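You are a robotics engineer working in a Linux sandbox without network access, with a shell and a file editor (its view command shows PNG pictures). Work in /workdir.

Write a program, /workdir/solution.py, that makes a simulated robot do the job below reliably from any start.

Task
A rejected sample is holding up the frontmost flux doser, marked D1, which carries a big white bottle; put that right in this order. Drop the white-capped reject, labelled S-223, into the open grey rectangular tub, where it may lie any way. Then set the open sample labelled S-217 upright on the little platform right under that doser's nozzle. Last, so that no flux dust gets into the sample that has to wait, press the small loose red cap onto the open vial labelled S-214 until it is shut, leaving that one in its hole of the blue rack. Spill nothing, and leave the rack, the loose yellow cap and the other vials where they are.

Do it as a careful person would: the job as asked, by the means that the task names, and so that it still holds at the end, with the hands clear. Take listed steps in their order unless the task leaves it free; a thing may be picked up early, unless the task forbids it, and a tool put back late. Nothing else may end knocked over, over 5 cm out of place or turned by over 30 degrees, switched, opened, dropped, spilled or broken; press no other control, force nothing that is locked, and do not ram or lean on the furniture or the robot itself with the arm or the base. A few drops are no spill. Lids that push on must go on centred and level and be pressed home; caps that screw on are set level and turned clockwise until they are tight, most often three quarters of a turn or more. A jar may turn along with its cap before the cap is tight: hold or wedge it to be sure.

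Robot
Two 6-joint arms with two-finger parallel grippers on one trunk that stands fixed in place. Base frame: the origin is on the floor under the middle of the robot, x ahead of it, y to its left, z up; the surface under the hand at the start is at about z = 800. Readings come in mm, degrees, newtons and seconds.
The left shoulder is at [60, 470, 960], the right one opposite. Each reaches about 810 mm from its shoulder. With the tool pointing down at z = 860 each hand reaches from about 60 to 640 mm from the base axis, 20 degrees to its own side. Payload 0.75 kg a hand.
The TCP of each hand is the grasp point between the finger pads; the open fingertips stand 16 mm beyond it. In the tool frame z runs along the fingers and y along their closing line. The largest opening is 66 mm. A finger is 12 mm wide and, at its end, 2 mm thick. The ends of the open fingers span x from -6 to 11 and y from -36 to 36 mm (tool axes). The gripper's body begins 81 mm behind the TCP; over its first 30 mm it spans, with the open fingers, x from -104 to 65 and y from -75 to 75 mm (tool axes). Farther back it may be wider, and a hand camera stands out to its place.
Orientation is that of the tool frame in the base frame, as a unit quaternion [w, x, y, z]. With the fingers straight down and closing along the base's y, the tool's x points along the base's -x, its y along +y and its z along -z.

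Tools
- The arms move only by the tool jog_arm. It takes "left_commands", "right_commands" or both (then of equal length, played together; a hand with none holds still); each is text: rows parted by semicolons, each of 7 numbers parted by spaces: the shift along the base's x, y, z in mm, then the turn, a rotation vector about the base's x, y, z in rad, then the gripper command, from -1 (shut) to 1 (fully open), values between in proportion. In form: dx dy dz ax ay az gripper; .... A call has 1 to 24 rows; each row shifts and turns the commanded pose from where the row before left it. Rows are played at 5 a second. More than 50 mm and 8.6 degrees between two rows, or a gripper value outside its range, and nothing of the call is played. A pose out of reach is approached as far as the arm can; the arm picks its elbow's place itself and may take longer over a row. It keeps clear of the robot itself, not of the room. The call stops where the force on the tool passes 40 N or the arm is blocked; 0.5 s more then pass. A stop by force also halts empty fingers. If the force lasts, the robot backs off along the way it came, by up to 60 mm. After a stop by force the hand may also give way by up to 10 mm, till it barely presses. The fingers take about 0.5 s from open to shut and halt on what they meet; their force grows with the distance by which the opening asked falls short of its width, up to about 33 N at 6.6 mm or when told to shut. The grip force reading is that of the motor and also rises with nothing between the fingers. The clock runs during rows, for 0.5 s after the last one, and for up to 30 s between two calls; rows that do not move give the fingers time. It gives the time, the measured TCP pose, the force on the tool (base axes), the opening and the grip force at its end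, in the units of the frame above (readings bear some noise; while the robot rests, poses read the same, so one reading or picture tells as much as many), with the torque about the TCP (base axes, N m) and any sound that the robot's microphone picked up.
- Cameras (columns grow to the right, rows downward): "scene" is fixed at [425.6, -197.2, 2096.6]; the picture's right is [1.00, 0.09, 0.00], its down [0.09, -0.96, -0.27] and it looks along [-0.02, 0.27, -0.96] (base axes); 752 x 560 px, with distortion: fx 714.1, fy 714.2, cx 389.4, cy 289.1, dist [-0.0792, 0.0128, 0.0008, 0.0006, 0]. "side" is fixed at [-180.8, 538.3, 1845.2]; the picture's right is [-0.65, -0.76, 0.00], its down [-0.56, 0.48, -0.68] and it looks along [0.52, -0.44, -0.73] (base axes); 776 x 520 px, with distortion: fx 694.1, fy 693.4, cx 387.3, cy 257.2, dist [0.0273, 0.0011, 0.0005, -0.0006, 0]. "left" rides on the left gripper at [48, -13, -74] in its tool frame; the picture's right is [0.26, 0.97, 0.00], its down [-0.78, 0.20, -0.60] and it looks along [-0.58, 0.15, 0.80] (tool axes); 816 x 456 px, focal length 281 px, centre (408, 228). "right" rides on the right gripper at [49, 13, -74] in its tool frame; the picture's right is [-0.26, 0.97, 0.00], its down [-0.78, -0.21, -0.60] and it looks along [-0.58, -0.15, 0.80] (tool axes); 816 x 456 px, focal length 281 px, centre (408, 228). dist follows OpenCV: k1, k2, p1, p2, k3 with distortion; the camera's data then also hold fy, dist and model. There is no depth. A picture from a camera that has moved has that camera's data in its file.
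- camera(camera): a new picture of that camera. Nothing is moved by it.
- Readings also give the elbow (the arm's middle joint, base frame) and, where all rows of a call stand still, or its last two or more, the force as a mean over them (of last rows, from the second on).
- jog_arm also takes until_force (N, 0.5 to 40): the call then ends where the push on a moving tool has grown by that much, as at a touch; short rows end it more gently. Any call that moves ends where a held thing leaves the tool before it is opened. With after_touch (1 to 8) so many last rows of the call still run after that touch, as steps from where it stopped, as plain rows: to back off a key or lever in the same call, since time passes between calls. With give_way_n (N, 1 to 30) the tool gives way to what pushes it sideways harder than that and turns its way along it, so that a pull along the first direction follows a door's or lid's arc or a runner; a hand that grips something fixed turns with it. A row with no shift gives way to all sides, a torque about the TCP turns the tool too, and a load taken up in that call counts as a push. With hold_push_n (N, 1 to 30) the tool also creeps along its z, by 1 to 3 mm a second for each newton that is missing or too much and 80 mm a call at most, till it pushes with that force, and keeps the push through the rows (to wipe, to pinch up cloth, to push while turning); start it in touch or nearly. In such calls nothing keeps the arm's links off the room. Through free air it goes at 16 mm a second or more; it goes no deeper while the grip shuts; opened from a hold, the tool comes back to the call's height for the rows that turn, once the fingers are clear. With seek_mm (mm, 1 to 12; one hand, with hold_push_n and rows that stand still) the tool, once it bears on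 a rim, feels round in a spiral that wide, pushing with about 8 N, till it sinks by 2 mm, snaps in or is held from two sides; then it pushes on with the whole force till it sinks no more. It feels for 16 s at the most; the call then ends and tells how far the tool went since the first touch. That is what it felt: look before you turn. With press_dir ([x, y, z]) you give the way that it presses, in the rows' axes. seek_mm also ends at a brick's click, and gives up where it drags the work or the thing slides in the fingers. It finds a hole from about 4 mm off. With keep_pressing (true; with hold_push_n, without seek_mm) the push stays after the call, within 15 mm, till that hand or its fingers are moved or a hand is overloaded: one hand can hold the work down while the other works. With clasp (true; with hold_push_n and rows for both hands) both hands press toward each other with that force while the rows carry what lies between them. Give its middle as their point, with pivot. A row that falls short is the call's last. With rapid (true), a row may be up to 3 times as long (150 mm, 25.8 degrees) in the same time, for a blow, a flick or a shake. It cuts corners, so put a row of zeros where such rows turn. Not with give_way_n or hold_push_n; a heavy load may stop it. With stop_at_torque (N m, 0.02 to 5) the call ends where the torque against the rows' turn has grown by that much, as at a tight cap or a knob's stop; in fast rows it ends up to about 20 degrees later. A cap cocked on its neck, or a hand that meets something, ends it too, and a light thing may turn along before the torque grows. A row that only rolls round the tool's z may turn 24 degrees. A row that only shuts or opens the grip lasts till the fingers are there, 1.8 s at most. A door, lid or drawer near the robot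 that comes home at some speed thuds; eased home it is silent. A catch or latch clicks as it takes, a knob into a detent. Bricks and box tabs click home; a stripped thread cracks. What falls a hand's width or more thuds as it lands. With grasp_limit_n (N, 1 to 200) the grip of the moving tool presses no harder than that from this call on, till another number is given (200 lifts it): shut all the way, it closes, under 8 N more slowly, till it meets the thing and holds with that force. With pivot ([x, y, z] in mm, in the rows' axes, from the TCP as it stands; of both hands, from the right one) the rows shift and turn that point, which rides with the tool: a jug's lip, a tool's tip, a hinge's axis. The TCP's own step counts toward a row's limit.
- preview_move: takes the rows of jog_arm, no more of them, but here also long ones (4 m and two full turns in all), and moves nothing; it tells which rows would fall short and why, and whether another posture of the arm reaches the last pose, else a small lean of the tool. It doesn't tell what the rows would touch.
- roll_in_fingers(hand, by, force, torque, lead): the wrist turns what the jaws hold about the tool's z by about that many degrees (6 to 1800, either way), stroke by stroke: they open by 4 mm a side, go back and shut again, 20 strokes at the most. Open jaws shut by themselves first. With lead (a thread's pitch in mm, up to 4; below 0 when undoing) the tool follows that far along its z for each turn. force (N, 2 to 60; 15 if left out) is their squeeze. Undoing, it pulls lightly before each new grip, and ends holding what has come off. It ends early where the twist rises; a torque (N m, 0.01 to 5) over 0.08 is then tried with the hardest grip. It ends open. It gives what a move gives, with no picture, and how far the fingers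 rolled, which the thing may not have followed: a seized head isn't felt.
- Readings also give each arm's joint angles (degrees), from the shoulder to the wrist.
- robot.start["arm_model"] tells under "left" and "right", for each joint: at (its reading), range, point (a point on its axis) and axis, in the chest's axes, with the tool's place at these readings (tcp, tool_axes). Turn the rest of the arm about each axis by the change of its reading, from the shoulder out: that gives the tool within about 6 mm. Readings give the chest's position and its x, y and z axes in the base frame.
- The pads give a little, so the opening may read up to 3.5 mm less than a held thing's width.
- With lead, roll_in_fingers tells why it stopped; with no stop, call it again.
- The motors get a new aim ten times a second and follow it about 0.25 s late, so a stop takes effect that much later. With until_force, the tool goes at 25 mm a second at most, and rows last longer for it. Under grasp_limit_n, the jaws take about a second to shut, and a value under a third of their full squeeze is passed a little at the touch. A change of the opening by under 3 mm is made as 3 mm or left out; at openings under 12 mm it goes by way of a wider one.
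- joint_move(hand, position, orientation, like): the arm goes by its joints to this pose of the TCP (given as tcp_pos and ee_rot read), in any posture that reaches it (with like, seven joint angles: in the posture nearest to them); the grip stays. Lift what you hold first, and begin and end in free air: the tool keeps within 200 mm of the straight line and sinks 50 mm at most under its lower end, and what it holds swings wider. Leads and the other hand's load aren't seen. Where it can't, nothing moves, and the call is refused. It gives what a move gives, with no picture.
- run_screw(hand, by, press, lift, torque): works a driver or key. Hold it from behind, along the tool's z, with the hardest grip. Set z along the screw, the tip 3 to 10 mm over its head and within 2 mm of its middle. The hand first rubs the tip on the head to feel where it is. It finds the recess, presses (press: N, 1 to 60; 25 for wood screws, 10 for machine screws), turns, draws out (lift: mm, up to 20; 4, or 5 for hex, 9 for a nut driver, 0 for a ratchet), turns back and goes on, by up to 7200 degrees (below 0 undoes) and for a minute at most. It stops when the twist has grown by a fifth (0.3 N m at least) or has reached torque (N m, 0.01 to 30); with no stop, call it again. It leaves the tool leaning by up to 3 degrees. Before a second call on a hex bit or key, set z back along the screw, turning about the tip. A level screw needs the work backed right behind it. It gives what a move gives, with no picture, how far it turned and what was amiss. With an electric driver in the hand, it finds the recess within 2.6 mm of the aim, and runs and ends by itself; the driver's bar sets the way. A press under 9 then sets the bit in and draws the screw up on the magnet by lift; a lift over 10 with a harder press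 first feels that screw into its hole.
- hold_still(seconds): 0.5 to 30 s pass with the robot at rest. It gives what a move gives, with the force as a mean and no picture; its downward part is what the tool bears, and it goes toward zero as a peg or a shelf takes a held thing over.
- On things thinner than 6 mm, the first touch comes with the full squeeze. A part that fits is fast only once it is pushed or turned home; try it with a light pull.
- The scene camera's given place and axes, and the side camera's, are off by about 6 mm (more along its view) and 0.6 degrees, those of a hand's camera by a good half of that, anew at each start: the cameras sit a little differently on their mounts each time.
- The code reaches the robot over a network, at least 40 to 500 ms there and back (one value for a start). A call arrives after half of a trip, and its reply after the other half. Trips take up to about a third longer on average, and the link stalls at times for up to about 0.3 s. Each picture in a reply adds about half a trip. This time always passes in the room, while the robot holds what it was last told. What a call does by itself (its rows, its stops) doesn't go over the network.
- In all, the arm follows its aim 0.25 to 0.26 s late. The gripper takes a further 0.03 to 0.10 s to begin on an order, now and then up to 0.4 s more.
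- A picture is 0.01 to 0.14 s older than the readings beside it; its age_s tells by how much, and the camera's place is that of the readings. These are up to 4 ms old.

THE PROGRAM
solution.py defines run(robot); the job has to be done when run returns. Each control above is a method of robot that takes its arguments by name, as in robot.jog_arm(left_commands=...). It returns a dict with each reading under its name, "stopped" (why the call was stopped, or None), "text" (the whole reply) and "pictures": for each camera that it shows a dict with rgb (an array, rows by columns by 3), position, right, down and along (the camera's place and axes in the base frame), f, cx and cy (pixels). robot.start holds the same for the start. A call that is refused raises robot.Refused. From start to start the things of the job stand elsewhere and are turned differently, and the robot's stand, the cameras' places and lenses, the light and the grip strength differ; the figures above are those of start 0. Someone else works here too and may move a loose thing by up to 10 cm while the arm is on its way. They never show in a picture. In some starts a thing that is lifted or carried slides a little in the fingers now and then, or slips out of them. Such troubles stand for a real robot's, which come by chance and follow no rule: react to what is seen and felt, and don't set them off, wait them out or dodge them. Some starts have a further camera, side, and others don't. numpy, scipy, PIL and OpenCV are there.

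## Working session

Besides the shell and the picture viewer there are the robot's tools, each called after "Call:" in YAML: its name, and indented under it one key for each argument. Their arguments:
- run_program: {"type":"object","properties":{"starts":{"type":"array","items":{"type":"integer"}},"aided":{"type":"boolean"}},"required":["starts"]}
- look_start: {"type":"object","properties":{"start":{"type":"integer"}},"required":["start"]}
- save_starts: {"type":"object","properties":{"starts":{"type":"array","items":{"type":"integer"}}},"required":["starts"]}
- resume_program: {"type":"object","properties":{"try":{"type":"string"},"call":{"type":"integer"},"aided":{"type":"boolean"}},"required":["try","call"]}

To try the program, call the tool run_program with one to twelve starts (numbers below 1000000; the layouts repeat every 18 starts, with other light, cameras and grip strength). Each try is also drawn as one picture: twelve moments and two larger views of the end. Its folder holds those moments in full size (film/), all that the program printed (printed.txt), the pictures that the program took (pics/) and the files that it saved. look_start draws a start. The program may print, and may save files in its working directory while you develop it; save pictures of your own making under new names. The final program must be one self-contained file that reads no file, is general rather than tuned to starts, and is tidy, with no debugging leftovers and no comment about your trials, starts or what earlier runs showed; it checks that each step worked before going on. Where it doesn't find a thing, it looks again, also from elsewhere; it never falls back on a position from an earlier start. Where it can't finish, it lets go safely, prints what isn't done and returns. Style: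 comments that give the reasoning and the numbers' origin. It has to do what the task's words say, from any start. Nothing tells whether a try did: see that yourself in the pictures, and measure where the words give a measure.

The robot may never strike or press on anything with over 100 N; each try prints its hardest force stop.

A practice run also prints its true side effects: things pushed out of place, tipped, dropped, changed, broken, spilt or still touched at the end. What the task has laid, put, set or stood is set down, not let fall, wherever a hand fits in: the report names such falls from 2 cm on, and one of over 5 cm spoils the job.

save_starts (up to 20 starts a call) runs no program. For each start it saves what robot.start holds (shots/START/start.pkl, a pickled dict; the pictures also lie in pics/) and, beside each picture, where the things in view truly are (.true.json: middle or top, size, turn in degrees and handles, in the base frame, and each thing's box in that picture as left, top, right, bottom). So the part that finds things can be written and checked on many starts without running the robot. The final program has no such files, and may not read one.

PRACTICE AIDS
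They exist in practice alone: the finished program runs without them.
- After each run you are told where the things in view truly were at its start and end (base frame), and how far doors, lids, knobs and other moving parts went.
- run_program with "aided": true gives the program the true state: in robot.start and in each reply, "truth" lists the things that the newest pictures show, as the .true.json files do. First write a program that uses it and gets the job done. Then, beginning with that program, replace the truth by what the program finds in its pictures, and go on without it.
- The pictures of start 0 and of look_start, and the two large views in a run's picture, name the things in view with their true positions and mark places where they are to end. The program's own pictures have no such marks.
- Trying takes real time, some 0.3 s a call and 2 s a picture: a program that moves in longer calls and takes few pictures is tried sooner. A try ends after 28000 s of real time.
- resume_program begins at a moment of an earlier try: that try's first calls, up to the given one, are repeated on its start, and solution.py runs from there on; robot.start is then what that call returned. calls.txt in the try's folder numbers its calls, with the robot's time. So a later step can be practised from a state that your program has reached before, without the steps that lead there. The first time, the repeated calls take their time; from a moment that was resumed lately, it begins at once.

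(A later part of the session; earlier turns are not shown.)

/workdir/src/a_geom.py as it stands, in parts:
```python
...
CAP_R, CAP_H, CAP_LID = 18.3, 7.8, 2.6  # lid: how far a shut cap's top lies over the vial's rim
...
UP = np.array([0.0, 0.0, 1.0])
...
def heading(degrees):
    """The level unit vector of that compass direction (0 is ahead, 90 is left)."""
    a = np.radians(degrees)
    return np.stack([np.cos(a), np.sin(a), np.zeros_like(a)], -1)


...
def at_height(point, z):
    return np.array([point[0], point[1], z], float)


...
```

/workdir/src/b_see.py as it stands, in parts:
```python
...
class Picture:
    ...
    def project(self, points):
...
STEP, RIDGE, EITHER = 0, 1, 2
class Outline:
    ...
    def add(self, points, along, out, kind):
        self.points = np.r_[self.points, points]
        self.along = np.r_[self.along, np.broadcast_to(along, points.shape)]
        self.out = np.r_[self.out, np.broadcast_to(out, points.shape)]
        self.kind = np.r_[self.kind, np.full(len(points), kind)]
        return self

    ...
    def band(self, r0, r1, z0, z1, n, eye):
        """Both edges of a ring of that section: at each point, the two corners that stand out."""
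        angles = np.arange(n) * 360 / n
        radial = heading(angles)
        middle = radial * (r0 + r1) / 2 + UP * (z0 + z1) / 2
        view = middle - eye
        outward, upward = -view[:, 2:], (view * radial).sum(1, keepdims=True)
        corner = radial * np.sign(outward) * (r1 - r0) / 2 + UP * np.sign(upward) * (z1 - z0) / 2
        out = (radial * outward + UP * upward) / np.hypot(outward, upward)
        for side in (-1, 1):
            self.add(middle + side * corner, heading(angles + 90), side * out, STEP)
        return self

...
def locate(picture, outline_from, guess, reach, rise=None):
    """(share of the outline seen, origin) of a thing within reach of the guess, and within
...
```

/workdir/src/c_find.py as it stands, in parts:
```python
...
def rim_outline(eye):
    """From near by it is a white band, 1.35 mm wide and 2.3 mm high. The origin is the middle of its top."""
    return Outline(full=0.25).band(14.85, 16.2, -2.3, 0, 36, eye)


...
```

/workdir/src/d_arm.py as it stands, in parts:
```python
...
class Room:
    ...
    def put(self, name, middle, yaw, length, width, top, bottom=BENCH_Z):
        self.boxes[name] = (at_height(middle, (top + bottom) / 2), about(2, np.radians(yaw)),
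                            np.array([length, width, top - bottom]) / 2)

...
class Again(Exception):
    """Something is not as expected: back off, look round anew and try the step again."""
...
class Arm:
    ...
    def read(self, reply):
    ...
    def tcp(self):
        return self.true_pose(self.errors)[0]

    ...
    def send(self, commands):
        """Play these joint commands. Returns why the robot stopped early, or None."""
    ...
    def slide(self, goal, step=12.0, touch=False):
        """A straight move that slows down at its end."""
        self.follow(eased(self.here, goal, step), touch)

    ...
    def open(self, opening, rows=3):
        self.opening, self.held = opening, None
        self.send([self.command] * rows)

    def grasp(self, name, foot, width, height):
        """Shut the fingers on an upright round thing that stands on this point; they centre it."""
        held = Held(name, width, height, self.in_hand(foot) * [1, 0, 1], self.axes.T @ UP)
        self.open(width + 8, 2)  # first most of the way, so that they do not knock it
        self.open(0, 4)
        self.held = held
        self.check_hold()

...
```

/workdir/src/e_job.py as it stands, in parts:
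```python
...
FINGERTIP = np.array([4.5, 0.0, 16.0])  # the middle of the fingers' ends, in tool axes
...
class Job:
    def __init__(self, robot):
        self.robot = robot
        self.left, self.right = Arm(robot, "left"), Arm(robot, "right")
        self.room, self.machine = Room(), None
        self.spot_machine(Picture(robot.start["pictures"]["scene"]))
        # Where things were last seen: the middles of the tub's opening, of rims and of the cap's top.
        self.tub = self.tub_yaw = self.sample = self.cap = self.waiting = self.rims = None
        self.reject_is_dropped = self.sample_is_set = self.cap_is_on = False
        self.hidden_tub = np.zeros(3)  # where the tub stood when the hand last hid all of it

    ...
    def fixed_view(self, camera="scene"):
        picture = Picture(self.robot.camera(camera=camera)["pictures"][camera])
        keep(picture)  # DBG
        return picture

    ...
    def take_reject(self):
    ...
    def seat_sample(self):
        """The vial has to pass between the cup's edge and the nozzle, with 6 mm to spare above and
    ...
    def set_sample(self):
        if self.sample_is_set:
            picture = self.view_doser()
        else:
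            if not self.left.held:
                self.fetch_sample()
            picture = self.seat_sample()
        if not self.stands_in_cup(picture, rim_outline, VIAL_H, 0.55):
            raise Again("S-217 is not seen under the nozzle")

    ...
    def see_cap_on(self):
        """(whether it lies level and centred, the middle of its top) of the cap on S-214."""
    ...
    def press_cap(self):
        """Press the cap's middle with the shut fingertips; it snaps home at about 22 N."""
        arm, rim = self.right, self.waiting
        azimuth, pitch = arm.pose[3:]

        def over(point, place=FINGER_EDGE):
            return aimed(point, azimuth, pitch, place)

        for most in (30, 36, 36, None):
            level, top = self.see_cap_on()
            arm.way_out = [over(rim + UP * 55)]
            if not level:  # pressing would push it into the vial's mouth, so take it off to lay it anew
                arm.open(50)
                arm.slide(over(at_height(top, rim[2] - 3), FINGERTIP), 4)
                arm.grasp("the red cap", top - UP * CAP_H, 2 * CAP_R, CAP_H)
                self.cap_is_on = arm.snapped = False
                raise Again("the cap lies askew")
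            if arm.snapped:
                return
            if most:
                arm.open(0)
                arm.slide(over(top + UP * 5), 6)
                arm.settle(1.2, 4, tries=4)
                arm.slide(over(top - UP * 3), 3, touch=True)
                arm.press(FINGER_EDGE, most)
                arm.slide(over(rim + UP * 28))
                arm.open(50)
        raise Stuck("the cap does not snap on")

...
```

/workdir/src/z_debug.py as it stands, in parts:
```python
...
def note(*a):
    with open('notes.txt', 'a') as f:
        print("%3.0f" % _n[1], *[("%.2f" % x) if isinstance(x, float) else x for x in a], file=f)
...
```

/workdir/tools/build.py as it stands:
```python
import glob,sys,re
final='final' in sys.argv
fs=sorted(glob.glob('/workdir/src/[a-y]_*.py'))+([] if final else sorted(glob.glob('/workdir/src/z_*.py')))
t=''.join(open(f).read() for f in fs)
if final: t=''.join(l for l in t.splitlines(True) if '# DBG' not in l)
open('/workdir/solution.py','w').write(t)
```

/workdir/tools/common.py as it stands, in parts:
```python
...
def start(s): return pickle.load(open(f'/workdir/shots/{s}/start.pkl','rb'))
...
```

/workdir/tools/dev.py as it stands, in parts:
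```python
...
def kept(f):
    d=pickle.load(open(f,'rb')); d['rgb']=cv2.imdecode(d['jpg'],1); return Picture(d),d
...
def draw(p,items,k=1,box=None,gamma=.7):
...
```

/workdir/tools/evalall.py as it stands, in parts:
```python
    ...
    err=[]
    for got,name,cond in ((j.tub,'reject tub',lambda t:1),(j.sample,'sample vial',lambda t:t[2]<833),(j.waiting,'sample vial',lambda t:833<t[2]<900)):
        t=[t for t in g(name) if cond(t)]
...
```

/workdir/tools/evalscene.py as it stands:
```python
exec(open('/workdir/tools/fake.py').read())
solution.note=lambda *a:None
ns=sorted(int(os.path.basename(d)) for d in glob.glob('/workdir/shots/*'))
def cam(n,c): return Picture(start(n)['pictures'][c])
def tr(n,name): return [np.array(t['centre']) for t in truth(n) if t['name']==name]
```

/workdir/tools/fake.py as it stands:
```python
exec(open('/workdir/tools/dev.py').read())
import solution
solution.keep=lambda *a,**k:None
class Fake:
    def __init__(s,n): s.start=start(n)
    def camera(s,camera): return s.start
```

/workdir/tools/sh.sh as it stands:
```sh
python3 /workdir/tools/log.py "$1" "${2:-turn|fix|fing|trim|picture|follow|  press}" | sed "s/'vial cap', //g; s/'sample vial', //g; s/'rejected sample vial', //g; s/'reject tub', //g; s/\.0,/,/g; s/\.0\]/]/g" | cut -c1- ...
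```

```bash
cd /workdir; for d in runs/029_*; do echo "== ${d:9}"; grep -E "lifted|AGAIN|in cup|cap lies|peek|stopped| down |REFUSED" $d/notes.txt | sed "s/'vial cap', //g; s/'sample vial', //g; s/'rejected sample vial', //g; s/\.0,/,/g; s/\.0\]/]/g; s/ \+/ /g; s/\[ /[/g" | sed -E 's/(lifted [0-9.]+ [0-9.]+) \[[^]]*\]/\1/; s/^ ?[0-9]+ //' | cut -c1-75 | tr '\n' '|'; echo; done
```

```text
== start13445
in cup 1.00 [-1.8 -0.9 -0.5]|lifted 0.92 11.35 ([705, 220, 1037], 0)|lifted 0.87 21.09 ([705, 220, 1046], 0)|peek 0.37|in cup 0.84 [-1.1 0.6 0.1]|down [-0.2 -0.6 1.1] ([471, -273, 872], 1) ([471, -272, 835], 0)|cap lies 0.94 [-0.5 -0.1 0.7] ([471, -272, 866], 0)|cap lies 0.90 [0.4 -0.7 -0.5] ([472, -273, 865], 0)|
== start40014
in cup 1.00 [-2. -1.1 -0.7]|lifted 0.91 23.02 ([706, 319, 1049], 1)|peek -0.03|AGAIN the tub is not seen under the hand 28.80 66.00|peek -0.00|in cup 0.85 [-0.3 0.6 0.1]|down [-0.5 1. -1. ] ([500, -139, 870], 1) ([501, -139, 835], 0)|cap lies 0.81 [-0.2 0.5 -0.8] ([500, -139, 866], 0)|cap lies 0.90 [1. 1.5 -2.1] ([501, -138, 865], 0)|
== start41348
in cup 0.97 [-1.3 -0.6 -0.3]|lifted 0.86 21.44 ([755, 471, 1047], 1)|peek 0.22|in cup 0.57 [2.4 2.5 0.5]|down [1. 0.8 2.8] ([470, -22, 874], 0) ([470, -22, 835], 0)|down [-0.8 -0.3 0.6] ([469, -23, 872], 0) ([470, -22, 835], 0)|cap lies 0.90 [-0.7 0.1 -0.3] ([469, -22, 866], 0)|cap lies 0.92 [-0.9 0.4 -1.4] ([469, -22, 865], 0)|
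== start42015
in cup 0.99 [-2.1 -0.8 -0.5]|lifted 0.83 14.47 ([707, 218, 1040], 0)|lifted 0.78 18.44 ([707, 219, 1044], 0)|peek 0.58|in cup 0.80 [-1.4 -1.3 -0. ]|down [-0.3 0.6 -0. ] ([545, -271, 872], 1) ([546, -272, 835], 0)|cap lies 0.94 [-1.6 0.8 0.6] ([545, -271, 866], 0)|cap lies 0.92 [-0.6 2.2 -0.6] ([546, -270, 865], 0)|
== start43349
in cup 0.99 [-1.8 -0.8 -0.5]|lifted 0.80 20.38 ([705, 319, 1046], 0)|peek 0.43|in cup 0.79 [0. -0.7 0.1]|down [0.2 0.3 0.2] ([413, -172, 871], 1) ([413, -172, 835], 0)|cap lies 0.92 [0.8 0. -0.1] ([413, -172, 866], 0)|cap lies 0.88 [0.5 1.8 -1.4] ([413, -171, 865], 0)|
== start44016
in cup 0.93 [-3.2 -1.7 -0.8]|lifted 0.88 18.86 ([705, 319, 1045], 1)|peek 0.44|in cup 0.81 [-1. -1.8 -0.2]|down [-0.7 0.5 -1.1] ([429, -171, 870], 1) ([430, -172, 835], 0)|cap lies 0.85 [-0.1 1.1 0.1] ([429, -171, 866], 0)|cap lies 0.85 [0.9 1.6 -1.4] ([430, -171, 865], 0)|
== start45350
in cup 1.00 [-2. -1. -0.5]|lifted 0.78 18.79 ([706, 319, 1044], 1)|peek 0.59|in cup 0.82 [-0.4 0. 0.1]|down [-0.3 -0.6 -0.4] ([471, -173, 870], 1) ([471, -172, 835], 0)|cap lies 0.94 [-0.2 0.3 1.2] ([471, -172, 866], 0)|cap lies 0.94 [-1.3 1.3 -0. ] ([470, -171, 865], 0)|
== start46017
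in cup 1.00 [-1. -0.4 -0.3]|lifted 0.81 21.30 ([707, 318, 1046], 1)|peek 0.85|in cup 0.84 [1. 0.4 0.2]|down [0.5 0. -0.7] ([422, -172, 871], 1) ([423, -172, 835], 0)|cap lies 0.90 [-0.9 -0.3 0.3] ([422, -172, 866], 0)|cap lies 0.85 [0.1 0.2 -1.3] ([422, -172, 865], 0)|
== start48018
in cup 1.00 [-2.6 -1.3 -0.9]|lifted 0.83 19.11 ([706, 320, 1044], 1)|peek 0.47|in cup 0.82 [-0.9 -1.4 -0.2]|down [-0.6 -0.3 0.4] ([418, -173, 871], 1) ([419, -172, 835], 0)|cap lies 0.92 [-1. -1.2 0.6] ([418, -173, 866], 0)|cap lies 0.92 [-0.9 0.8 -1.2] ([418, -171, 865], 0)|
```

```bash
cd /workdir; grep -h "!!" runs/*/notes.txt | sed 's/^ *[0-9]* *//' | sort | uniq -c; for d in runs/019_start22669 runs/019_start27338 runs/021_start26004 runs/021_start27338 runs/027_start7718; do echo "== $d"; grep -E "snap$|AGAIN|cap lies|heard" $d/notes.txt | sed "s/'vial cap', //g; s/\.0,/,/g; s/\.0\]/]/g; s/ \+/ /g" | cut -c1-90; done; ls runs/029_start41348 | grep seat
```

```text
     46 !! heard: snap
     14 !! heard: thud
== runs/019_start22669
 51 !! heard: thud
232 AGAIN the fingers missed the cap 50.50 0.00
333 cap lies 0.57 [ 6.3 4.8 -32.7] ([463, -356, 865], 0)
392 cap lies 0.53 [ 15. 17.1 -31.4] ([464, -346, 865], 0)
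446 cap lies 0.29 [ -4.9 -18.1 -1.2] ([469, -335, 865], 0)
446 AGAIN the cap is not on S-214 50.50 50.20
513 AGAIN the fingers missed the cap 50.50 0.00
635 cap lies 0.79 [-3.8 5.7 3.6] ([481, -245, 870], 180)
688 cap lies 0.81 [-1.7 5.4 3.7] ([483, -245, 870], 180)
741 cap lies 0.77 [0.1 4.9 4.7] ([485, -245, 870], 180)
== runs/019_start27338
262 cap lies 0.50 [ 7.6 8.7 -8.3] ([431, -268, 868], 15)
329 cap lies 0.23 [0.6 9.5 3.4] ([429, -272, 860], 57)
329 AGAIN the cap is not on S-214 50.30 50.30
354 AGAIN the red cap is not where it was 50.30 56.20
== runs/021_start26004
171 cap lies 0.77 [-4.7 -1.5 4.8] ([416, -173, 869], 10)
179 AGAIN the cap lies askew 49.90 35.60
207 cap lies 0.88 [-1.9 0.4 0.4] ([417, -172, 866], 0)
220 !! heard: snap
225 cap lies 0.85 [-1.1 0.8 -0.8] ([418, -172, 865], 0)
== runs/021_start27338
236 cap lies 0.75 [-2.2 -2.5 4.7] ([431, -273, 869], 9)
246 AGAIN the cap lies askew 49.90 35.50
286 cap lies 0.96 [-0.7 0.2 1.3] ([431, -271, 866], 0)
300 !! heard: snap
306 cap lies 0.90 [ 0.3 0.6 -0.2] ([432, -270, 865], 0)
== runs/027_start7718
 58 AGAIN the tub is not seen under the hand 28.40 66.00
252 cap lies 0.52 [-0.1 1.9 2.3] 
261 AGAIN the cap lies askew 49.80 35.60
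292 cap lies 0.92 [0.7 0.6 0.9] 
303 !! heard: snap
309 cap lies 0.90 [ 1.1 0.6 -0.7] 
k012_seat_sample.pkl
k013_seat_sample.pkl
k014_seat_sample.pkl
k015_seat_sample.pkl
k016_seat_sample.pkl
```

```bash
cd /tmp/w; cat > t3.py <<'E'
exec(open('/workdir/tools/evalscene.py').read())
import cv2
def origin(d):
    n=int(d.split('start')[1])
    return None
ims=[]
for r,n in (('029_start41348',41348),('029_start43349',43349)):
    f=sorted(glob.glob('/workdir/runs/%s/k*seat_sample.pkl'%r))[-1]
    p,d=kept(f)
    T=[t for t in d['truth'] if t['name']=='sample vial' and t['centre'][2]>1000]
    g=d['tcp']+heading(d['pose'][3])*58; g[2]=1057
    s,top=locate(p,rim_outline,g,14); print(s,top,T[0]['centre'],p.pos)
    u=p.project(top).astype(int)
    ims.append(np.hstack([draw(p,x,4,(u[0]-70,max(u[1]-50,0),u[0]+70,max(u[1]-50,0)+110)) for x in ([],[rim_outline(p.pos-top).points+top])]))
cv2.imwrite('/workdir/view/a.png',np.vstack(ims))
E
python3 t3.py
```

```text
0.5827822089195251 [ 759.9  465.7 1058. ] [756.0, 471.0, 1026.0] [ 629.4  394.3 1043.9]
0.7923216223716736 [ 688.4  314.5 1057.2] [706.0, 319.0, 1026.0] [ 568.5  246.3 1038.3]
```

View /workdir/view/a.png

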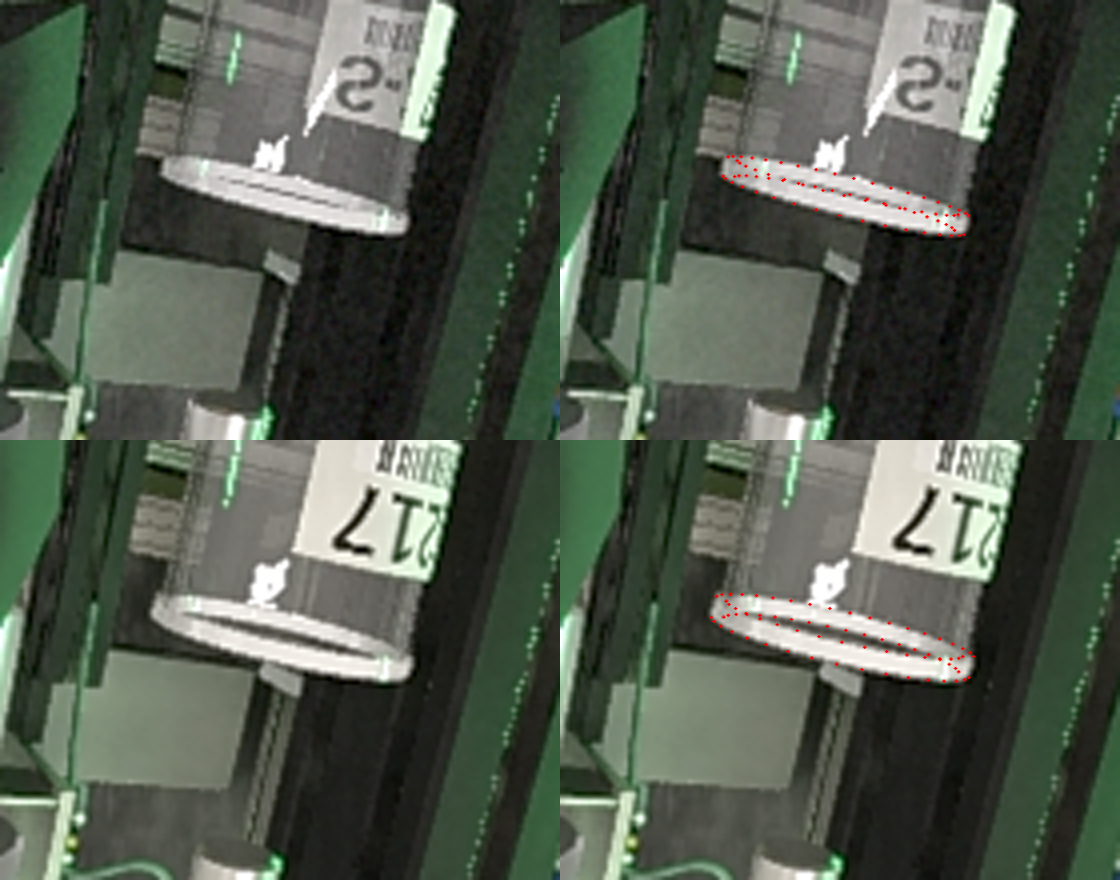

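```bash
cd /workdir && python3 - <<'E'
p='src/b_see.py'; s=open(p).read()
s=s.replace('''        for side in (-1, 1):
            self.add(middle + side * corner, heading(angles + 90), side * out, STEP)
''','''        # Seen nearly edge-on, the ring closes up and only its silhouette is left.
        for side in (-1, 1) if abs(eye[2]) > 0.14 * np.linalg.norm(eye) else (np.sign(outward),):
            self.add(middle + side * corner, heading(angles + 90), side * out, STEP)
''')
open(p,'w').write(s)
p='src/e_job.py'; s=open(p).read()
old=s[s.index("            level, top = self.see_cap_on()\n"):s.index("            if most:\n")]
new='''            level, top = self.see_cap_on()
            arm.way_out = [over(rim + UP * 55)]
            if arm.snapped:
                return
            if not level:  # pressing would push it into the vial's mouth, so take it off to lay it anew
                arm.open(50)
                arm.slide(over(at_height(top, rim[2] - 3), FINGERTIP), 4)
                arm.grasp("the red cap", top - UP * CAP_H, 2 * CAP_R, CAP_H)
                self.cap_is_on = False
                raise Again("the cap lies askew")
'''
s=s.replace(old,new)
s=s.replace('''            self.cap_is_on = False
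            raise Again("the cap has not stayed on S-214")''','''            self.cap_is_on = self.right.snapped = False
            raise Again("the cap has not stayed on S-214")''')
open(p,'w').write(s)
E
python3 tools/build.py; cd /tmp/w; cat > t3.py <<'E'
exec(open('/workdir/tools/evalscene.py').read())
for r in sorted(glob.glob('/workdir/runs/02[79]_*')):
    F=sorted(glob.glob(r+'/k*seat_sample.pkl'))
    if not F: continue
    p,d=kept(F[-1])
    g=d['tcp']+heading(d['pose'][3])*58; g[2]=1057
    s,top=locate(p,rim_outline,g,14); e=p.pos-top
    o='%s %.2f z%.1f ratio %.2f'%(r[-9:],s,top[2],e[2]/np.linalg.norm(e))
    p,d=kept(F[-2]); h=d['held']; g=d['tcp']+d['axes']@(h[0]+h[1]*62)
    s,top=locate(p,rim_outline,g,8); e=p.pos-top
    o+=' | held %.2f ratio %.2f'%(s,e[2]/np.linalg.norm(e))
    p,d=kept(sorted(glob.glob(r+'/k*take_reject.pkl'))[0])
    g=d['tcp']+heading(d['pose'][3])*54; g[2]=1057
    o+=' | reject as rim %.2f'%locate(p,rim_outline,g,10)[0]
    print(o)
E
python3 t3.py
```

```text
_start101 0.85 z1057.7 ratio -0.15 | held 0.88 ratio -0.28 | reject as rim 0.53
tart11230 0.81 z1057.3 ratio -0.14 | held 0.88 ratio -0.28 | reject as rim 0.48
tart15660 0.82 z1057.2 ratio -0.14 | held 0.88 ratio -0.27 | reject as rim 0.54
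tart17875 0.97 z1057.7 ratio -0.13 | held 0.88 ratio -0.28 | reject as rim 0.52
tart31090 0.86 z1057.4 ratio -0.19 | held 0.84 ratio -0.33 | reject as rim 0.54
tart43301 0.93 z1058.1 ratio -0.13 | held 0.88 ratio -0.26 | reject as rim 0.51
start5503 0.86 z1057.2 ratio -0.17 | held 0.93 ratio -0.31 | reject as rim 0.51
tart55516 0.86 z1057.3 ratio -0.16 | held 0.88 ratio -0.29 | reject as rim 0.49
tart67731 0.84 z1057.7 ratio -0.20 | held 0.92 ratio -0.35 | reject as rim 0.50
start7718 0.87 z1057.0 ratio -0.20 | held 0.84 ratio -0.32 | reject as rim 0.53
start9105 0.85 z1057.4 ratio -0.19 | held 0.91 ratio -0.35 | reject as rim 0.50
tart13445 0.84 z1057.3 ratio -0.15 | held 0.85 ratio -0.30 | reject as rim 0.51
tart40014 0.85 z1057.7 ratio -0.16 | held 0.93 ratio -0.31 | reject as rim 0.49
tart41348 0.93 z1057.8 ratio -0.09 | held 0.88 ratio -0.28 | reject as rim 0.53
tart42015 0.80 z1057.6 ratio -0.15 | held 0.85 ratio -0.27 | reject as rim 0.47
tart43349 0.99 z1057.3 ratio -0.14 | held 0.89 ratio -0.30 | reject as rim 0.51
tart44016 0.81 z1056.9 ratio -0.14 | held 0.82 ratio -0.29 | reject as rim 0.48
tart45350 0.82 z1057.3 ratio -0.15 | held 0.89 ratio -0.29 | reject as rim 0.51
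tart46017 0.85 z1057.8 ratio -0.19 | held 0.87 ratio -0.32 | reject as rim 0.53
tart48018 0.80 z1057.4 ratio -0.16 | held 0.89 ratio -0.32 | reject as rim 0.53
```

```bash
cd /workdir && sed -i 's/stands_in_cup(picture, rim_outline, VIAL_H, 0.55)/stands_in_cup(picture, rim_outline, VIAL_H, 0.65)/' src/e_job.py && cat > src/z_probe.py <<'E'


import os
_run = run
def run(robot):
    n = int(os.getcwd().rsplit('start', 1)[1].split('_')[0].split('/')[0]) if 'start' in os.getcwd() else None
    note('cwd', os.getcwd())
    kind = (n // 1800) % 100
    once = set()
    def first(k):
        if k in once: return False
        once.add(k); return True
    def before(cls, name, fn):
        old = getattr(cls, name)
        def new(self, *a, **k):
            fn(self, *a, **k); return old(self, *a, **k)
        setattr(cls, name, new)
    def after(cls, name, fn):
        old = getattr(cls, name)
        def new(self, *a, **k):
            r = old(self, *a, **k); fn(self, *a, **k); return r
        setattr(cls, name, new)
    def slip(arm):
        note('PROBE slip', arm.held.name)
        o = arm.opening; arm.opening = 50; arm.send([arm.command] * 4); arm.opening = o; arm.send([arm.command] * 3)
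    if kind in (1, 2):
        d = 60 if kind == 1 else 17
        def moved(j, *needed):
            if needed == ("the tub",) and first(1): j.tub = j.tub + heading(200) * d; note('PROBE tub')
            if "S-217" in needed and first(2): j.sample = j.sample + heading(160) * d; j.room.put("sample", j.sample, 0, 31, 31, 862); note('PROBE sample')
            if "the red cap" in needed and first(3): j.cap = j.cap + heading(170) * d; note('PROBE cap')
            elif "S-214" in needed and first(4): j.waiting = j.waiting + heading(100) * d; j.rims = j.rims + heading(100) * d; note('PROBE rack')
        after(Job, 'survey', moved)
    if kind == 3:
        def blind(self, camera="scene"):
            d = dict(robot.camera(camera=camera)["pictures"][camera]); d['rgb'] = d['rgb'] * 0 + 60
            return Picture(d)
        Job.fixed_view = blind
        robot.start["pictures"]["scene"]["rgb"] = robot.start["pictures"]["scene"]["rgb"] * 0 + 60
    if kind == 4:
        def f(arm, *a, **k):
            if arm.held and arm.held.name == "S-223" and 1040 < arm.tcp[2] and first(1): slip(arm)
            if arm.held and arm.held.name == "the red cap" and arm.tcp[2] > 850 and first(2): slip(arm)
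        before(Arm, 'follow', f)
        def g(j):
            j.left.held.foot = j.left.held.foot + j.left.held.axis * 9; note('PROBE slide')
        before(Job, 'seat_sample', g)
    if kind == 5:
        def f(j):
            if first(1): slip(j.left)
        before(Job, 'drop_reject', f)
    if kind == 6:
        def f(j, arm, o, place, least, name, *a, **k):
            if name == "the tub" and first(1): slip(j.left)
        before(Job, 'sight', f)
    _run(robot)
E
python3 tools/build.py; python3 -c "
for k,l in ((1,4),(2,10),(3,14),(4,15),(5,16),(6,13)): print(k*1800+l, end=' ')"
```

```text
1804 3610 5414 7215 9016 10813 
```

Call:
run_program:
  starts: [1804,3610,5414,7215,9016,10813]
  aided: true

```text
start 1804: the program ran to its end; ended at 304 s after 122 calls; force stops 0; side effects: none; picture: runs/030_start1804/film.png
truly, at the start (base frame, mm): rejected sample vial middle [706.0, 270.0, 1026.0], turned -90.0 degrees; reject tub middle [444.0, -81.0, 856.0], turned -91.0 degrees; sample vial middle [354.0, 138.0, 831.0], turned -134.0 degrees; first doser stand top [706.0, 270.0, 995.0], turned -90.0 degrees; sample vial middle [473.0, -222.0, 835.0], turned -90.0 degrees; front mixer cup middle [481.0, 383.0, 1206.0], turned to 0.0 degrees (shut 0.0, open 360.0); front clamp shoe middle [471.0, 403.0, 1273.0], slid to -0.0 (shut 0.0, open 4.0); front mixer clamp middle [471.0, 384.0, 1268.0], turned to 0.0 degrees (shut 0.0, open 155.0); jar lid middle [487.0, -440.0, 859.0], turned -90.0 degrees; jar lid middle [487.0, -525.0, 859.0], turned -90.0 degrees; vial cap middle [350.0, -350.0, 804.0], turned -90.0 degrees; vial cap middle [473.0, -306.0, 865.0], turned -90.0 degrees; iron ore jar middle [487.0, -440.0, 831.0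], turned -90.0 degrees; limestone jar middle [487.0, -525.0, 831.0], turned -90.0 degrees; dosed sample vial middle [473.0, -306.0, 835.0], turned -90.0 degrees; small vial rack middle [494.0, -285.0, 821.0], turned -90.0 degrees
truly, at the end (base frame, mm): rejected sample vial middle [443.0, -88.0, 835.0], turned 166.0 degrees; reject tub middle [444.0, -81.0, 856.0], turned -91.0 degrees; sample vial middle [707.0, 270.0, 1026.0], turned -16.0 degrees; first doser stand top [706.0, 270.0, 995.0], turned -90.0 degrees; sample vial middle [473.0, -221.0, 835.0], turned -90.0 degrees; front mixer cup middle [481.0, 383.0, 1206.0], turned to 0.0 degrees (shut 0.0, open 360.0); front clamp shoe middle [471.0, 403.0, 1273.0], slid to -0.0 (shut 0.0, open 4.0); front mixer clamp middle [471.0, 384.0, 1268.0], turned to 0.0 degrees (shut 0.0, open 155.0); jar lid middle [487.0, -525.0, 859.0], turned -90.0 degrees; jar lid middle [487.0, -440.0, 859.0], turned -90.0 degrees; vial cap middle [350.0, -350.0, 804.0], turned -90.0 degrees; limestone jar middle [487.0, -525.0, 831.0], turned -90.0 degrees; iron ore jar middle [487.0, -440.0, 831.0], turned -90.0 degrees; vial cap middle [473.0, -306.0, 865.0], turned -90.0 degrees; dosed sample vial middle [473.0, -306.0, 835.0], turned -90.0 degrees
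truly, parts that move: front mixer cup turns from 0 (shut) to 360 (open) degrees: 0 at the start, 0 to 0 on the way, 0 at the end; front clamp shoe slides from 0 (shut) to 4 (open) mm: -0 at the start, -0 to -0 on the way, -0 at the end; front mixer clamp turns from 0 (shut) to 155 (open) degrees: 0 at the start, 0 to 0 on the way, 0 at the end; reset switch turns from 0 (shut) to 60 (open) degrees: 60 at the start, 60 to 60 on the way, 60 at the end; main switch turns from 0 (shut) to 90 (open) degrees: 90 at the start, 90 to 90 on the way, 90 at the end; extraction switch turns from 0 (shut) to 60 (open) degrees: 60 at the start, 60 to 60 on the way, 60 at the end; doser dial turns from 0 (shut) to 135 (open) degrees: 0 at the start, 0 to 0 on the way, 0 at the end; grams dial turns from 0 (shut) to 100 (open) degrees: 0 at the start, 0 to 0 on the way, 0 at the end
Done.

start 3610: the program ran to its end; ended at 320 s after 132 calls; force stops 0; side effects: none; picture: runs/030_start3610/film.png
truly, at the start (base frame, mm): rejected sample vial middle [756.0, 370.0, 1026.0], turned -90.0 degrees; reject tub middle [406.0, 71.0, 856.0], turned 27.0 degrees; sample vial middle [382.0, 166.0, 831.0], turned 128.0 degrees; first doser stand top [756.0, 370.0, 995.0], turned -90.0 degrees; sample vial middle [480.0, -122.0, 835.0], turned -90.0 degrees; front clamp shoe middle [521.0, 503.0, 1273.0], slid to -0.0 (shut 0.0, open 4.0); front mixer clamp middle [521.0, 484.0, 1268.0], turned to 0.0 degrees (shut 0.0, open 155.0); front mixer cup middle [532.0, 483.0, 1206.0], turned to 0.0 degrees (shut 0.0, open 360.0); jar lid middle [494.0, -425.0, 859.0], turned -90.0 degrees; jar lid middle [494.0, -340.0, 859.0], turned -90.0 degrees; limestone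 jar middle [494.0, -425.0, 831.0], turned -90.0 degrees; iron ore jar middle [494.0, -340.0, 831.0], turned -90.0 degrees; sponge middle [509.0, -600.0, 816.0]; vial cap middle [400.0, -250.0, 804.0], turned -90.0 degrees; vial cap middle [480.0, -206.0, 865.0], turned -90.0 degrees; sample spoon middle [529.0, -515.0, 807.0], turned 0.0 degrees
truly, at the end (base frame, mm): rejected sample vial middle [402.0, 76.0, 835.0], turned -180.0 degrees; reject tub middle [406.0, 71.0, 856.0], turned 27.0 degrees; sample vial middle [754.0, 371.0, 1026.0], turned -122.0 degrees; first doser stand top [756.0, 370.0, 995.0], turned -90.0 degrees; sample vial middle [481.0, -122.0, 835.0], turned -90.0 degrees; front mixer cup middle [532.0, 483.0, 1206.0], turned to 0.0 degrees (shut 0.0, open 360.0); front mixer clamp middle [521.0, 484.0, 1268.0], turned to 0.0 degrees (shut 0.0, open 155.0); front clamp shoe middle [521.0, 503.0, 1273.0], slid to -0.0 (shut 0.0, open 4.0); jar lid middle [494.0, -425.0, 859.0], turned -90.0 degrees; limestone jar middle [494.0, -425.0, 831.0], turned -90.0 degrees; jar lid middle [494.0, -340.0, 859.0], turned -90.0 degrees; sponge middle [509.0, -600.0, 816.0]
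truly, parts that move: front clamp shoe slides from 0 (shut) to 4 (open) mm: -0 at the start, -0 to -0 on the way, -0 at the end; front mixer clamp turns from 0 (shut) to 155 (open) degrees: 0 at the start, 0 to 0 on the way, 0 at the end; front mixer cup turns from 0 (shut) to 360 (open) degrees: 0 at the start, 0 to 0 on the way, 0 at the end; main switch turns from 0 (shut) to 90 (open) degrees: 90 at the start, 90 to 90 on the way, 90 at the end; reset switch turns from 0 (shut) to 60 (open) degrees: 60 at the start, 60 to 60 on the way, 60 at the end; extraction switch turns from 0 (shut) to 60 (open) degrees: 60 at the start, 60 to 60 on the way, 60 at the end; doser dial turns from 0 (shut) to 135 (open) degrees: 0 at the start, 0 to 0 on the way, 0 at the end; grams dial turns from 0 (shut) to 100 (open) degrees: 0 at the start, 0 to 0 on the way, 0 at the end
Done.

start 5414: the program ran to its end; ended at 362 s after 149 calls; force stops 0; side effects: none; picture: runs/030_start5414/film.png
truly, at the start (base frame, mm): rejected sample vial middle [706.0, 220.0, 1026.0], turned -90.0 degrees; reject tub middle [274.0, -103.0, 856.0], turned -4.0 degrees; sample vial middle [372.0, 17.0, 831.0], turned -88.0 degrees; first doser stand top [706.0, 220.0, 995.0], turned -90.0 degrees; sample vial middle [431.0, -272.0, 835.0], turned -90.0 degrees; front mixer cup middle [481.0, 333.0, 1206.0], turned to 0.0 degrees (shut 0.0, open 360.0); front mixer clamp middle [471.0, 334.0, 1268.0], turned to 0.0 degrees (shut 0.0, open 155.0); vial cap middle [431.0, -356.0, 865.0], turned -90.0 degrees; vial cap middle [350.0, -170.0, 804.0], turned -90.0 degrees; blank vial middle [473.0, -272.0, 835.0], turned -90.0 degrees; dosed sample vial middle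 [431.0, -356.0, 835.0], turned -90.0 degrees; rear mixer button middle [529.0, -174.0, 856.0], slid to -0.0 (shut 0.0, open 4.0); blank vial middle [473.0, -314.0, 835.0], turned -90.0 degrees; small vial rack middle [452.0, -335.0, 821.0], turned -90.0 degrees; front mixer button middle [529.0, -126.0, 856.0], slid to -0.0 (shut 0.0, open 4.0)
truly, at the end (base frame, mm): rejected sample vial middle [269.0, -111.0, 835.0], turned 149.0 degrees; reject tub middle [274.0, -103.0, 856.0], turned -4.0 degrees; sample vial middle [706.0, 218.0, 1026.0], turned 17.0 degrees; first doser stand top [706.0, 220.0, 995.0], turned -90.0 degrees; sample vial middle [432.0, -272.0, 835.0], turned -90.0 degrees; front mixer cup middle [481.0, 333.0, 1206.0], turned to 0.0 degrees (shut 0.0, open 360.0); front mixer clamp middle [471.0, 334.0, 1268.0], turned to 0.0 degrees (shut 0.0, open 155.0); jar lid middle [445.0, -490.0, 859.0], turned -90.0 degrees; jar lid middle [445.0, -575.0, 859.0], turned -90.0 degrees; vial cap middle [431.0, -356.0, 865.0], turned -90.0 degrees; vial cap middle [350.0, -400.0, 804.0], turned -90.0 degrees; iron ore jar middle [445.0, -490.0, 831.0], turned -90.0 degrees; limestone jar middle [445.0, -575.0, 831.0], turned -90.0 degrees; dosed sample vial middle [431.0, -356.0, 835.0], turned -90.0 degrees; vial cap middle [432.0, -272.0, 865.0], turned -136.0 degrees; small vial rack middle [452.0, -335.0, 821.0], turned -90.0 degrees
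truly, parts that move: front mixer cup turns from 0 (shut) to 360 (open) degrees: 0 at the start, 0 to 0 on the way, 0 at the end; front mixer clamp turns from 0 (shut) to 155 (open) degrees: 0 at the start, 0 to 0 on the way, 0 at the end; rear mixer button slides from 0 (shut) to 4 (open) mm: -0 at the start, -0 to -0 on the way, -0 at the end; front mixer button slides from 0 (shut) to 4 (open) mm: -0 at the start, -0 to -0 on the way, -0 at the end; reset switch turns from 0 (shut) to 60 (open) degrees: 60 at the start, 60 to 60 on the way, 60 at the end; extraction switch turns from 0 (shut) to 60 (open) degrees: 60 at the start, 60 to 60 on the way, 60 at the end; doser dial turns from 0 (shut) to 135 (open) degrees: 0 at the start, 0 to 0 on the way, 0 at the end; grams dial turns from 0 (shut) to 100 (open) degrees: 0 at the start, 0 to 0 on the way, 0 at the end
Done.

start 7215: the program ran to its end; ended at 192 s after 70 calls; force stops 0; side effects: sample/cap was pushed out of place; sample/cap came off; sample/cap was dropped, not set down; picture: runs/030_start7215/film.png
truly, at the start (base frame, mm): rejected sample vial middle [706.0, 320.0, 1026.0], turned -90.0 degrees; reject tub middle [360.0, 1.0, 856.0], turned -179.0 degrees; sample vial middle [287.0, 85.0, 831.0], turned 75.0 degrees; first doser stand top [706.0, 320.0, 995.0], turned -90.0 degrees; sample vial middle [555.0, -172.0, 835.0], turned -90.0 degrees; front mixer cup middle [481.0, 433.0, 1206.0], turned to 0.0 degrees (shut 0.0, open 360.0); front mixer clamp middle [471.0, 434.0, 1268.0], turned to 0.0 degrees (shut 0.0, open 155.0); front clamp shoe middle [471.0, 453.0, 1273.0], slid to -0.0 (shut 0.0, open 4.0); vial cap middle [350.0, -300.0, 804.0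], turned -90.0 degrees; jar lid middle [569.0, -475.0, 859.0], turned -90.0 degrees; jar lid middle [569.0, -390.0, 859.0], turned -90.0 degrees; reset switch middle [521.0, 278.0, 860.0], turned to 60.0 degrees (shut 0.0, open 60.0); limestone jar middle [569.0, -475.0, 831.0], turned -90.0 degrees; iron ore jar middle [569.0, -390.0, 831.0], turned -90.0 degrees; vial cap middle [555.0, -256.0, 865.0], turned -90.0 degrees; vial cap middle [706.0, 320.0, 1056.0], turned -90.0 degrees
truly, at the end (base frame, mm): rejected sample vial middle [691.0, 314.0, 1023.0], turned -81.0 degrees; reject tub middle [360.0, 1.0, 856.0], turned -179.0 degrees; sample vial middle [287.0, 85.0, 831.0], turned 75.0 degrees; first doser stand top [706.0, 320.0, 995.0], turned -90.0 degrees; sample vial middle [555.0, -172.0, 835.0], turned -90.0 degrees; front mixer cup middle [481.0, 433.0, 1206.0], turned to 0.0 degrees (shut 0.0, open 360.0); front clamp shoe middle [471.0, 453.0, 1273.0], slid to -0.0 (shut 0.0, open 4.0); front mixer clamp middle [471.0, 434.0, 1268.0], turned to 0.0 degrees (shut 0.0, open 155.0); vial cap middle [350.0, -300.0, 804.0], turned -90.0 degrees; jar lid middle [569.0, -475.0, 859.0], turned -90.0 degrees
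truly, parts that move: front mixer cup turns from 0 (shut) to 360 (open) degrees: 0 at the start, 0 to 0 on the way, 0 at the end; front mixer clamp turns from 0 (shut) to 155 (open) degrees: 0 at the start, 0 to 0 on the way, 0 at the end; front clamp shoe slides from 0 (shut) to 4 (open) mm: -0 at the start, -0 to -0 on the way, -0 at the end; reset switch turns from 0 (shut) to 60 (open) degrees: 60 at the start, 60 to 60 on the way, 60 at the end; main switch turns from 0 (shut) to 90 (open) degrees: 90 at the start, 90 to 90 on the way, 90 at the end; extraction switch turns from 0 (shut) to 60 (open) degrees: 60 at the start, 60 to 60 on the way, 60 at the end; doser dial turns from 0 (shut) to 135 (open) degrees: 0 at the start, 0 to 0 on the way, 0 at the end; grams dial turns from 0 (shut) to 100 (open) degrees: 0 at the start, 0 to 0 on the way, 0 at the end
Stopped: S-223 does not stand under the nozzle. Not done: drop S-223 into the tub; set S-217 under D1's nozzle; shut S-214 with the red cap.

start 9016: the program ran to its end; ended at 177 s after 68 calls; force stops 0; side effects: none; picture: runs/030_start9016/film.png
truly, at the start (base frame, mm): rejected sample vial middle [756.0, 320.0, 1026.0], turned -90.0 degrees; reject tub middle [458.0, 22.0, 856.0], turned 104.0 degrees; sample vial middle [331.0, 57.0, 831.0], turned -24.0 degrees; first doser stand top [756.0, 320.0, 995.0], turned -90.0 degrees; sample vial middle [512.0, -172.0, 835.0], turned -90.0 degrees; front mixer cup middle [532.0, 433.0, 1206.0], turned to 0.0 degrees (shut 0.0, open 360.0); front mixer clamp middle [521.0, 434.0, 1268.0], turned to 0.0 degrees (shut 0.0, open 155.0); jar lid middle [526.0, -475.0, 859.0], turned -90.0 degrees; jar lid middle [526.0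, -390.0, 859.0], turned -90.0 degrees; limestone jar middle [526.0, -475.0, 831.0], turned -90.0 degrees; vial cap middle [400.0, -300.0, 804.0], turned -90.0 degrees; iron ore jar middle [526.0, -390.0, 831.0], turned -90.0 degrees; vial cap middle [512.0, -256.0, 865.0], turned -90.0 degrees; dosed sample vial middle [512.0, -256.0, 835.0], turned -90.0 degrees; reset switch middle [571.0, 278.0, 860.0], turned to 60.0 degrees (shut 0.0, open 60.0)
truly, at the end (base frame, mm): rejected sample vial middle [709.0, 304.0, 831.0], turned -89.0 degrees; reject tub middle [458.0, 22.0, 856.0], turned 104.0 degrees; sample vial middle [331.0, 57.0, 831.0], turned -24.0 degrees; first doser stand top [756.0, 320.0, 995.0], turned -90.0 degrees; sample vial middle [512.0, -172.0, 835.0], turned -90.0 degrees; front mixer cup middle [532.0, 433.0, 1206.0], turned to 0.0 degrees (shut 0.0, open 360.0); front mixer clamp middle [521.0, 434.0, 1268.0], turned to 0.0 degrees (shut 0.0, open 155.0); jar lid middle [526.0, -475.0, 859.0], turned -90.0 degrees; jar lid middle [526.0, -390.0, 859.0], turned -90.0 degrees; limestone jar middle [526.0, -475.0, 831.0], turned -90.0 degrees; vial cap middle [400.0, -300.0, 804.0], turned -90.0 degrees
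truly, parts that move: front mixer cup turns from 0 (shut) to 360 (open) degrees: 0 at the start, 0 to 0 on the way, 0 at the end; front mixer clamp turns from 0 (shut) to 155 (open) degrees: 0 at the start, 0 to 0 on the way, 0 at the end; reset switch turns from 0 (shut) to 60 (open) degrees: 60 at the start, 60 to 60 on the way, 60 at the end; main switch turns from 0 (shut) to 90 (open) degrees: 90 at the start, 90 to 90 on the way, 90 at the end; extraction switch turns from 0 (shut) to 60 (open) degrees: 60 at the start, 60 to 60 on the way, 60 at the end; doser dial turns from 0 (shut) to 135 (open) degrees: 0 at the start, 0 to 0 on the way, 0 at the end; grams dial turns from 0 (shut) to 100 (open) degrees: 0 at the start, 0 to 0 on the way, 0 at the end; dose button slides from 0 (shut) to 4 (open) mm: -0 at the start, -0 to -0 on the way, -0 at the end
Stopped: S-223 does not stand under the nozzle. Not done: drop S-223 into the tub; set S-217 under D1's nozzle; shut S-214 with the red cap.

start 10813: the program ran to its end; ended at 283 s after 73 calls; force stops 0; side effects: none; picture: runs/030_start10813/film.png
truly, at the start (base frame, mm): rejected sample vial middle [706.0, 220.0, 1026.0], turned -90.0 degrees; reject tub middle [356.0, -14.0, 856.0], turned -173.0 degrees; sample vial middle [419.0, 105.0, 831.0], turned -120.0 degrees; first doser stand top [706.0, 220.0, 995.0], turned -90.0 degrees; sample vial middle [557.0, -272.0, 835.0], turned -90.0 degrees; front mixer cup middle [481.0, 333.0, 1206.0], turned to 0.0 degrees (shut 0.0, open 360.0); front clamp shoe middle [471.0, 353.0, 1273.0], slid to -0.0 (shut 0.0, open 4.0); front mixer clamp middle [471.0, 334.0, 1268.0], turned to 0.0 degrees (shut 0.0, open 155.0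); vial cap middle [350.0, -400.0, 804.0], turned -90.0 degrees; jar lid middle [571.0, -490.0, 859.0], turned -90.0 degrees; vial cap middle [557.0, -356.0, 865.0], turned -90.0 degrees; jar lid middle [571.0, -575.0, 859.0], turned -90.0 degrees; iron ore jar middle [571.0, -490.0, 831.0], turned -90.0 degrees; dosed sample vial middle [557.0, -356.0, 835.0], turned -90.0 degrees; limestone jar middle [571.0, -575.0, 831.0], turned -90.0 degrees
truly, at the end (base frame, mm): rejected sample vial middle [268.0, -23.0, 816.0], turned -178.0 degrees; reject tub middle [356.0, -14.0, 856.0], turned -173.0 degrees; sample vial middle [419.0, 105.0, 831.0], turned -120.0 degrees; first doser stand top [706.0, 220.0, 995.0], turned -90.0 degrees; sample vial middle [557.0, -272.0, 835.0], turned -90.0 degrees; front clamp shoe middle [471.0, 353.0, 1273.0], slid to -0.0 (shut 0.0, open 4.0); front mixer cup middle [481.0, 333.0, 1206.0], turned to 0.0 degrees (shut 0.0, open 360.0); front mixer clamp middle [471.0, 334.0, 1268.0], turned to 0.0 degrees (shut 0.0, open 155.0); vial cap middle [350.0, -400.0, 804.0], turned -90.0 degrees; jar lid middle [571.0, -490.0, 859.0], turned -90.0 degrees
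truly, parts that move: front mixer cup turns from 0 (shut) to 360 (open) degrees: 0 at the start, 0 to 0 on the way, 0 at the end; front clamp shoe slides from 0 (shut) to 4 (open) mm: -0 at the start, -0 to -0 on the way, -0 at the end; front mixer clamp turns from 0 (shut) to 155 (open) degrees: 0 at the start, 0 to 0 on the way, 0 at the end; reset switch turns from 0 (shut) to 60 (open) degrees: 60 at the start, 60 to 60 on the way, 60 at the end; main switch turns from 0 (shut) to 90 (open) degrees: 90 at the start, 90 to 90 on the way, 90 at the end; extraction switch turns from 0 (shut) to 60 (open) degrees: 60 at the start, 60 to 60 on the way, 60 at the end; doser dial turns from 0 (shut) to 135 (open) degrees: 0 at the start, 0 to 0 on the way, 0 at the end; grams dial turns from 0 (shut) to 100 (open) degrees: 0 at the start, 0 to 0 on the way, 0 at the end
Stopped: S-223 does not stand under the nozzle. Not done: drop S-223 into the tub; set S-217 under D1's nozzle; shut S-214 with the red cap.
```

```bash
cd /workdir; for n in 1804 3610 5414 7215 9016 10813; do echo "== $n"; grep -E "PROBE|AGAIN|stopped|REFUSED|thud|missing \['(the|S-21)" runs/030_start$n/notes.txt | sed 's/ \+/ /g' | cut -c1-80 | head -14 | tr '\n' '|'; echo; done; cd /tmp/w; cat > t4.py <<'E'
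exec(open('/workdir/tools/evalscene.py').read())
ims=[]
for n,c in ((7215,(691,314,1023)),(9016,(709,304,831)),(10813,(268,-23,816))):
    f=sorted(glob.glob('/workdir/runs/030_start%d/k*fixed_view.pkl'%n))[-1]
    p,d=kept(f); u=p.project(np.array(c,float)).astype(int)
    x0,y0=max(u[0]-60,0),max(u[1]-60,0)
    ims.append(cv2.resize(draw(p,[],3,(x0,y0,x0+120,y0+120)),(360,360)))
cv2.imwrite('/workdir/view/a.png',np.hstack(ims))
E
python3 t4.py
```

```text
== 1804
 6 PROBE tub| 46 AGAIN the tub is not seen where it was 28.60 66.00| 70 !! heard: thud| 81 PROBE sample|100 AGAIN S-217 is not seen where it was 55.90 66.00|187 survey: missing ['S-217'] tub [430.7 -84.5 912. ] 88.50 sample [342.8 134.4 |187 PROBE cap|206 AGAIN the red cap is not seen where it was 49.90 55.90|213 survey: missing ['S-217'] tub [430.7 -84.5 912. ] 88.50 sample [342.8 134.4 |213 PROBE rack|223 AGAIN the rack is not seen where it was 49.90 55.90|232 survey: missing ['S-217'] tub [430.7 -84.5 912. ] 88.50 sample [342.8 134.4 |
== 3610
 7 PROBE tub| 49 AGAIN the tub is not seen under the hand 28.60 65.90| 66 AGAIN the tub is not seen where it was 28.60 65.90|102 PROBE sample|124 AGAIN S-217 is not seen where it was 55.40 65.90|192 survey: missing ['S-217'] tub [402.2 69.5 912. ] 26.50 sample [378. 163. 862|192 PROBE cap|214 AGAIN the red cap is not seen where it was 49.80 56.00|221 survey: missing ['S-217'] tub [402.2 69.5 912. ] 27.00 sample [378. 163. 862|221 PROBE rack|241 AGAIN the red cap is not seen where it was 49.80 56.00|248 survey: missing ['S-217'] tub [402.2 69.5 912. ] 27.00 sample [378. 163. 862|
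== 5414
 8 survey: missing ['the tub', 'S-223 in the tub', 'the rack', 'S-214', 'S-217',| 8 survey: missing ['the tub', 'S-223 in the tub', 'the rack', 'S-214', 'S-217',| 13 survey: missing ['the tub', 'S-223 in the tub', 'the rack', 'S-214', 'S-217'| 17 survey: missing ['the tub', 'S-223 in the tub', 'the rack', 'S-214', 'S-217'| 20 survey: missing ['the tub', 'S-223 in the tub', 'the rack', 'S-214', 'S-217'| 80 AGAIN the tub is not seen under the hand 28.60 66.00| 90 survey: missing ['the tub', 'S-223 in the tub', 'the rack', 'S-214', 'S-217'| 90 survey: missing ['the tub', 'S-223 in the tub', 'the rack', 'S-214', 'S-217'|129 survey: missing ['the tub', 'S-223 in the tub', 'the rack', 'S-214', 'S-217'|129 survey: missing ['the tub', 'S-223 in the tub', 'the rack', 'S-214', 'S-217'|136 survey: missing ['the tub', 'S-223 in the tub', 'the rack', 'S-214', 'S-217'|145 survey: missing ['the rack', 'S-214', 'the red cap'] tub [264.5 -96.5 912. ]|158 survey: missing ['the tub', 'S-223 in the tub', 'the rack', 'S-214', 'S-217'|158 survey: missing ['the tub', 'S-223 in the tub', 'the rack', 'S-214', 'S-217'|
== 7215
 38 PROBE slip S-223| 47 !! heard: thud| 47 AGAIN S-223 is not in the fingers 51.10 66.00| 72 AGAIN S-223 does not stand under the nozzle 66.00 66.00| 98 AGAIN S-223 does not stand under the nozzle 66.00 66.00|125 AGAIN S-223 does not stand under the nozzle 66.00 66.00|152 AGAIN S-223 does not stand under the nozzle 66.00 66.00|180 AGAIN S-223 does not stand under the nozzle 66.00 66.00|
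== 9016
 38 PROBE slip S-223| 40 !! heard: thud| 49 AGAIN S-223 is not in the fingers 51.50 66.00| 71 AGAIN S-223 does not stand under the nozzle 66.00 66.00| 95 AGAIN S-223 does not stand under the nozzle 66.00 66.00|120 AGAIN S-223 does not stand under the nozzle 66.00 66.00|144 AGAIN S-223 does not stand under the nozzle 66.00 66.00|167 AGAIN S-223 does not stand under the nozzle 66.00 66.00|
== 10813
 54 PROBE slip S-223| 56 !! heard: thud| 65 AGAIN S-223 is not in the fingers 50.80 65.90| 91 AGAIN S-223 does not stand under the nozzle 65.90 65.90|133 AGAIN S-223 does not stand under the nozzle 65.90 65.90|175 AGAIN S-223 does not stand under the nozzle 65.90 65.90|217 AGAIN S-223 does not stand under the nozzle 65.90 65.90|260 AGAIN S-223 does not stand under the nozzle 65.90 65.90|
```

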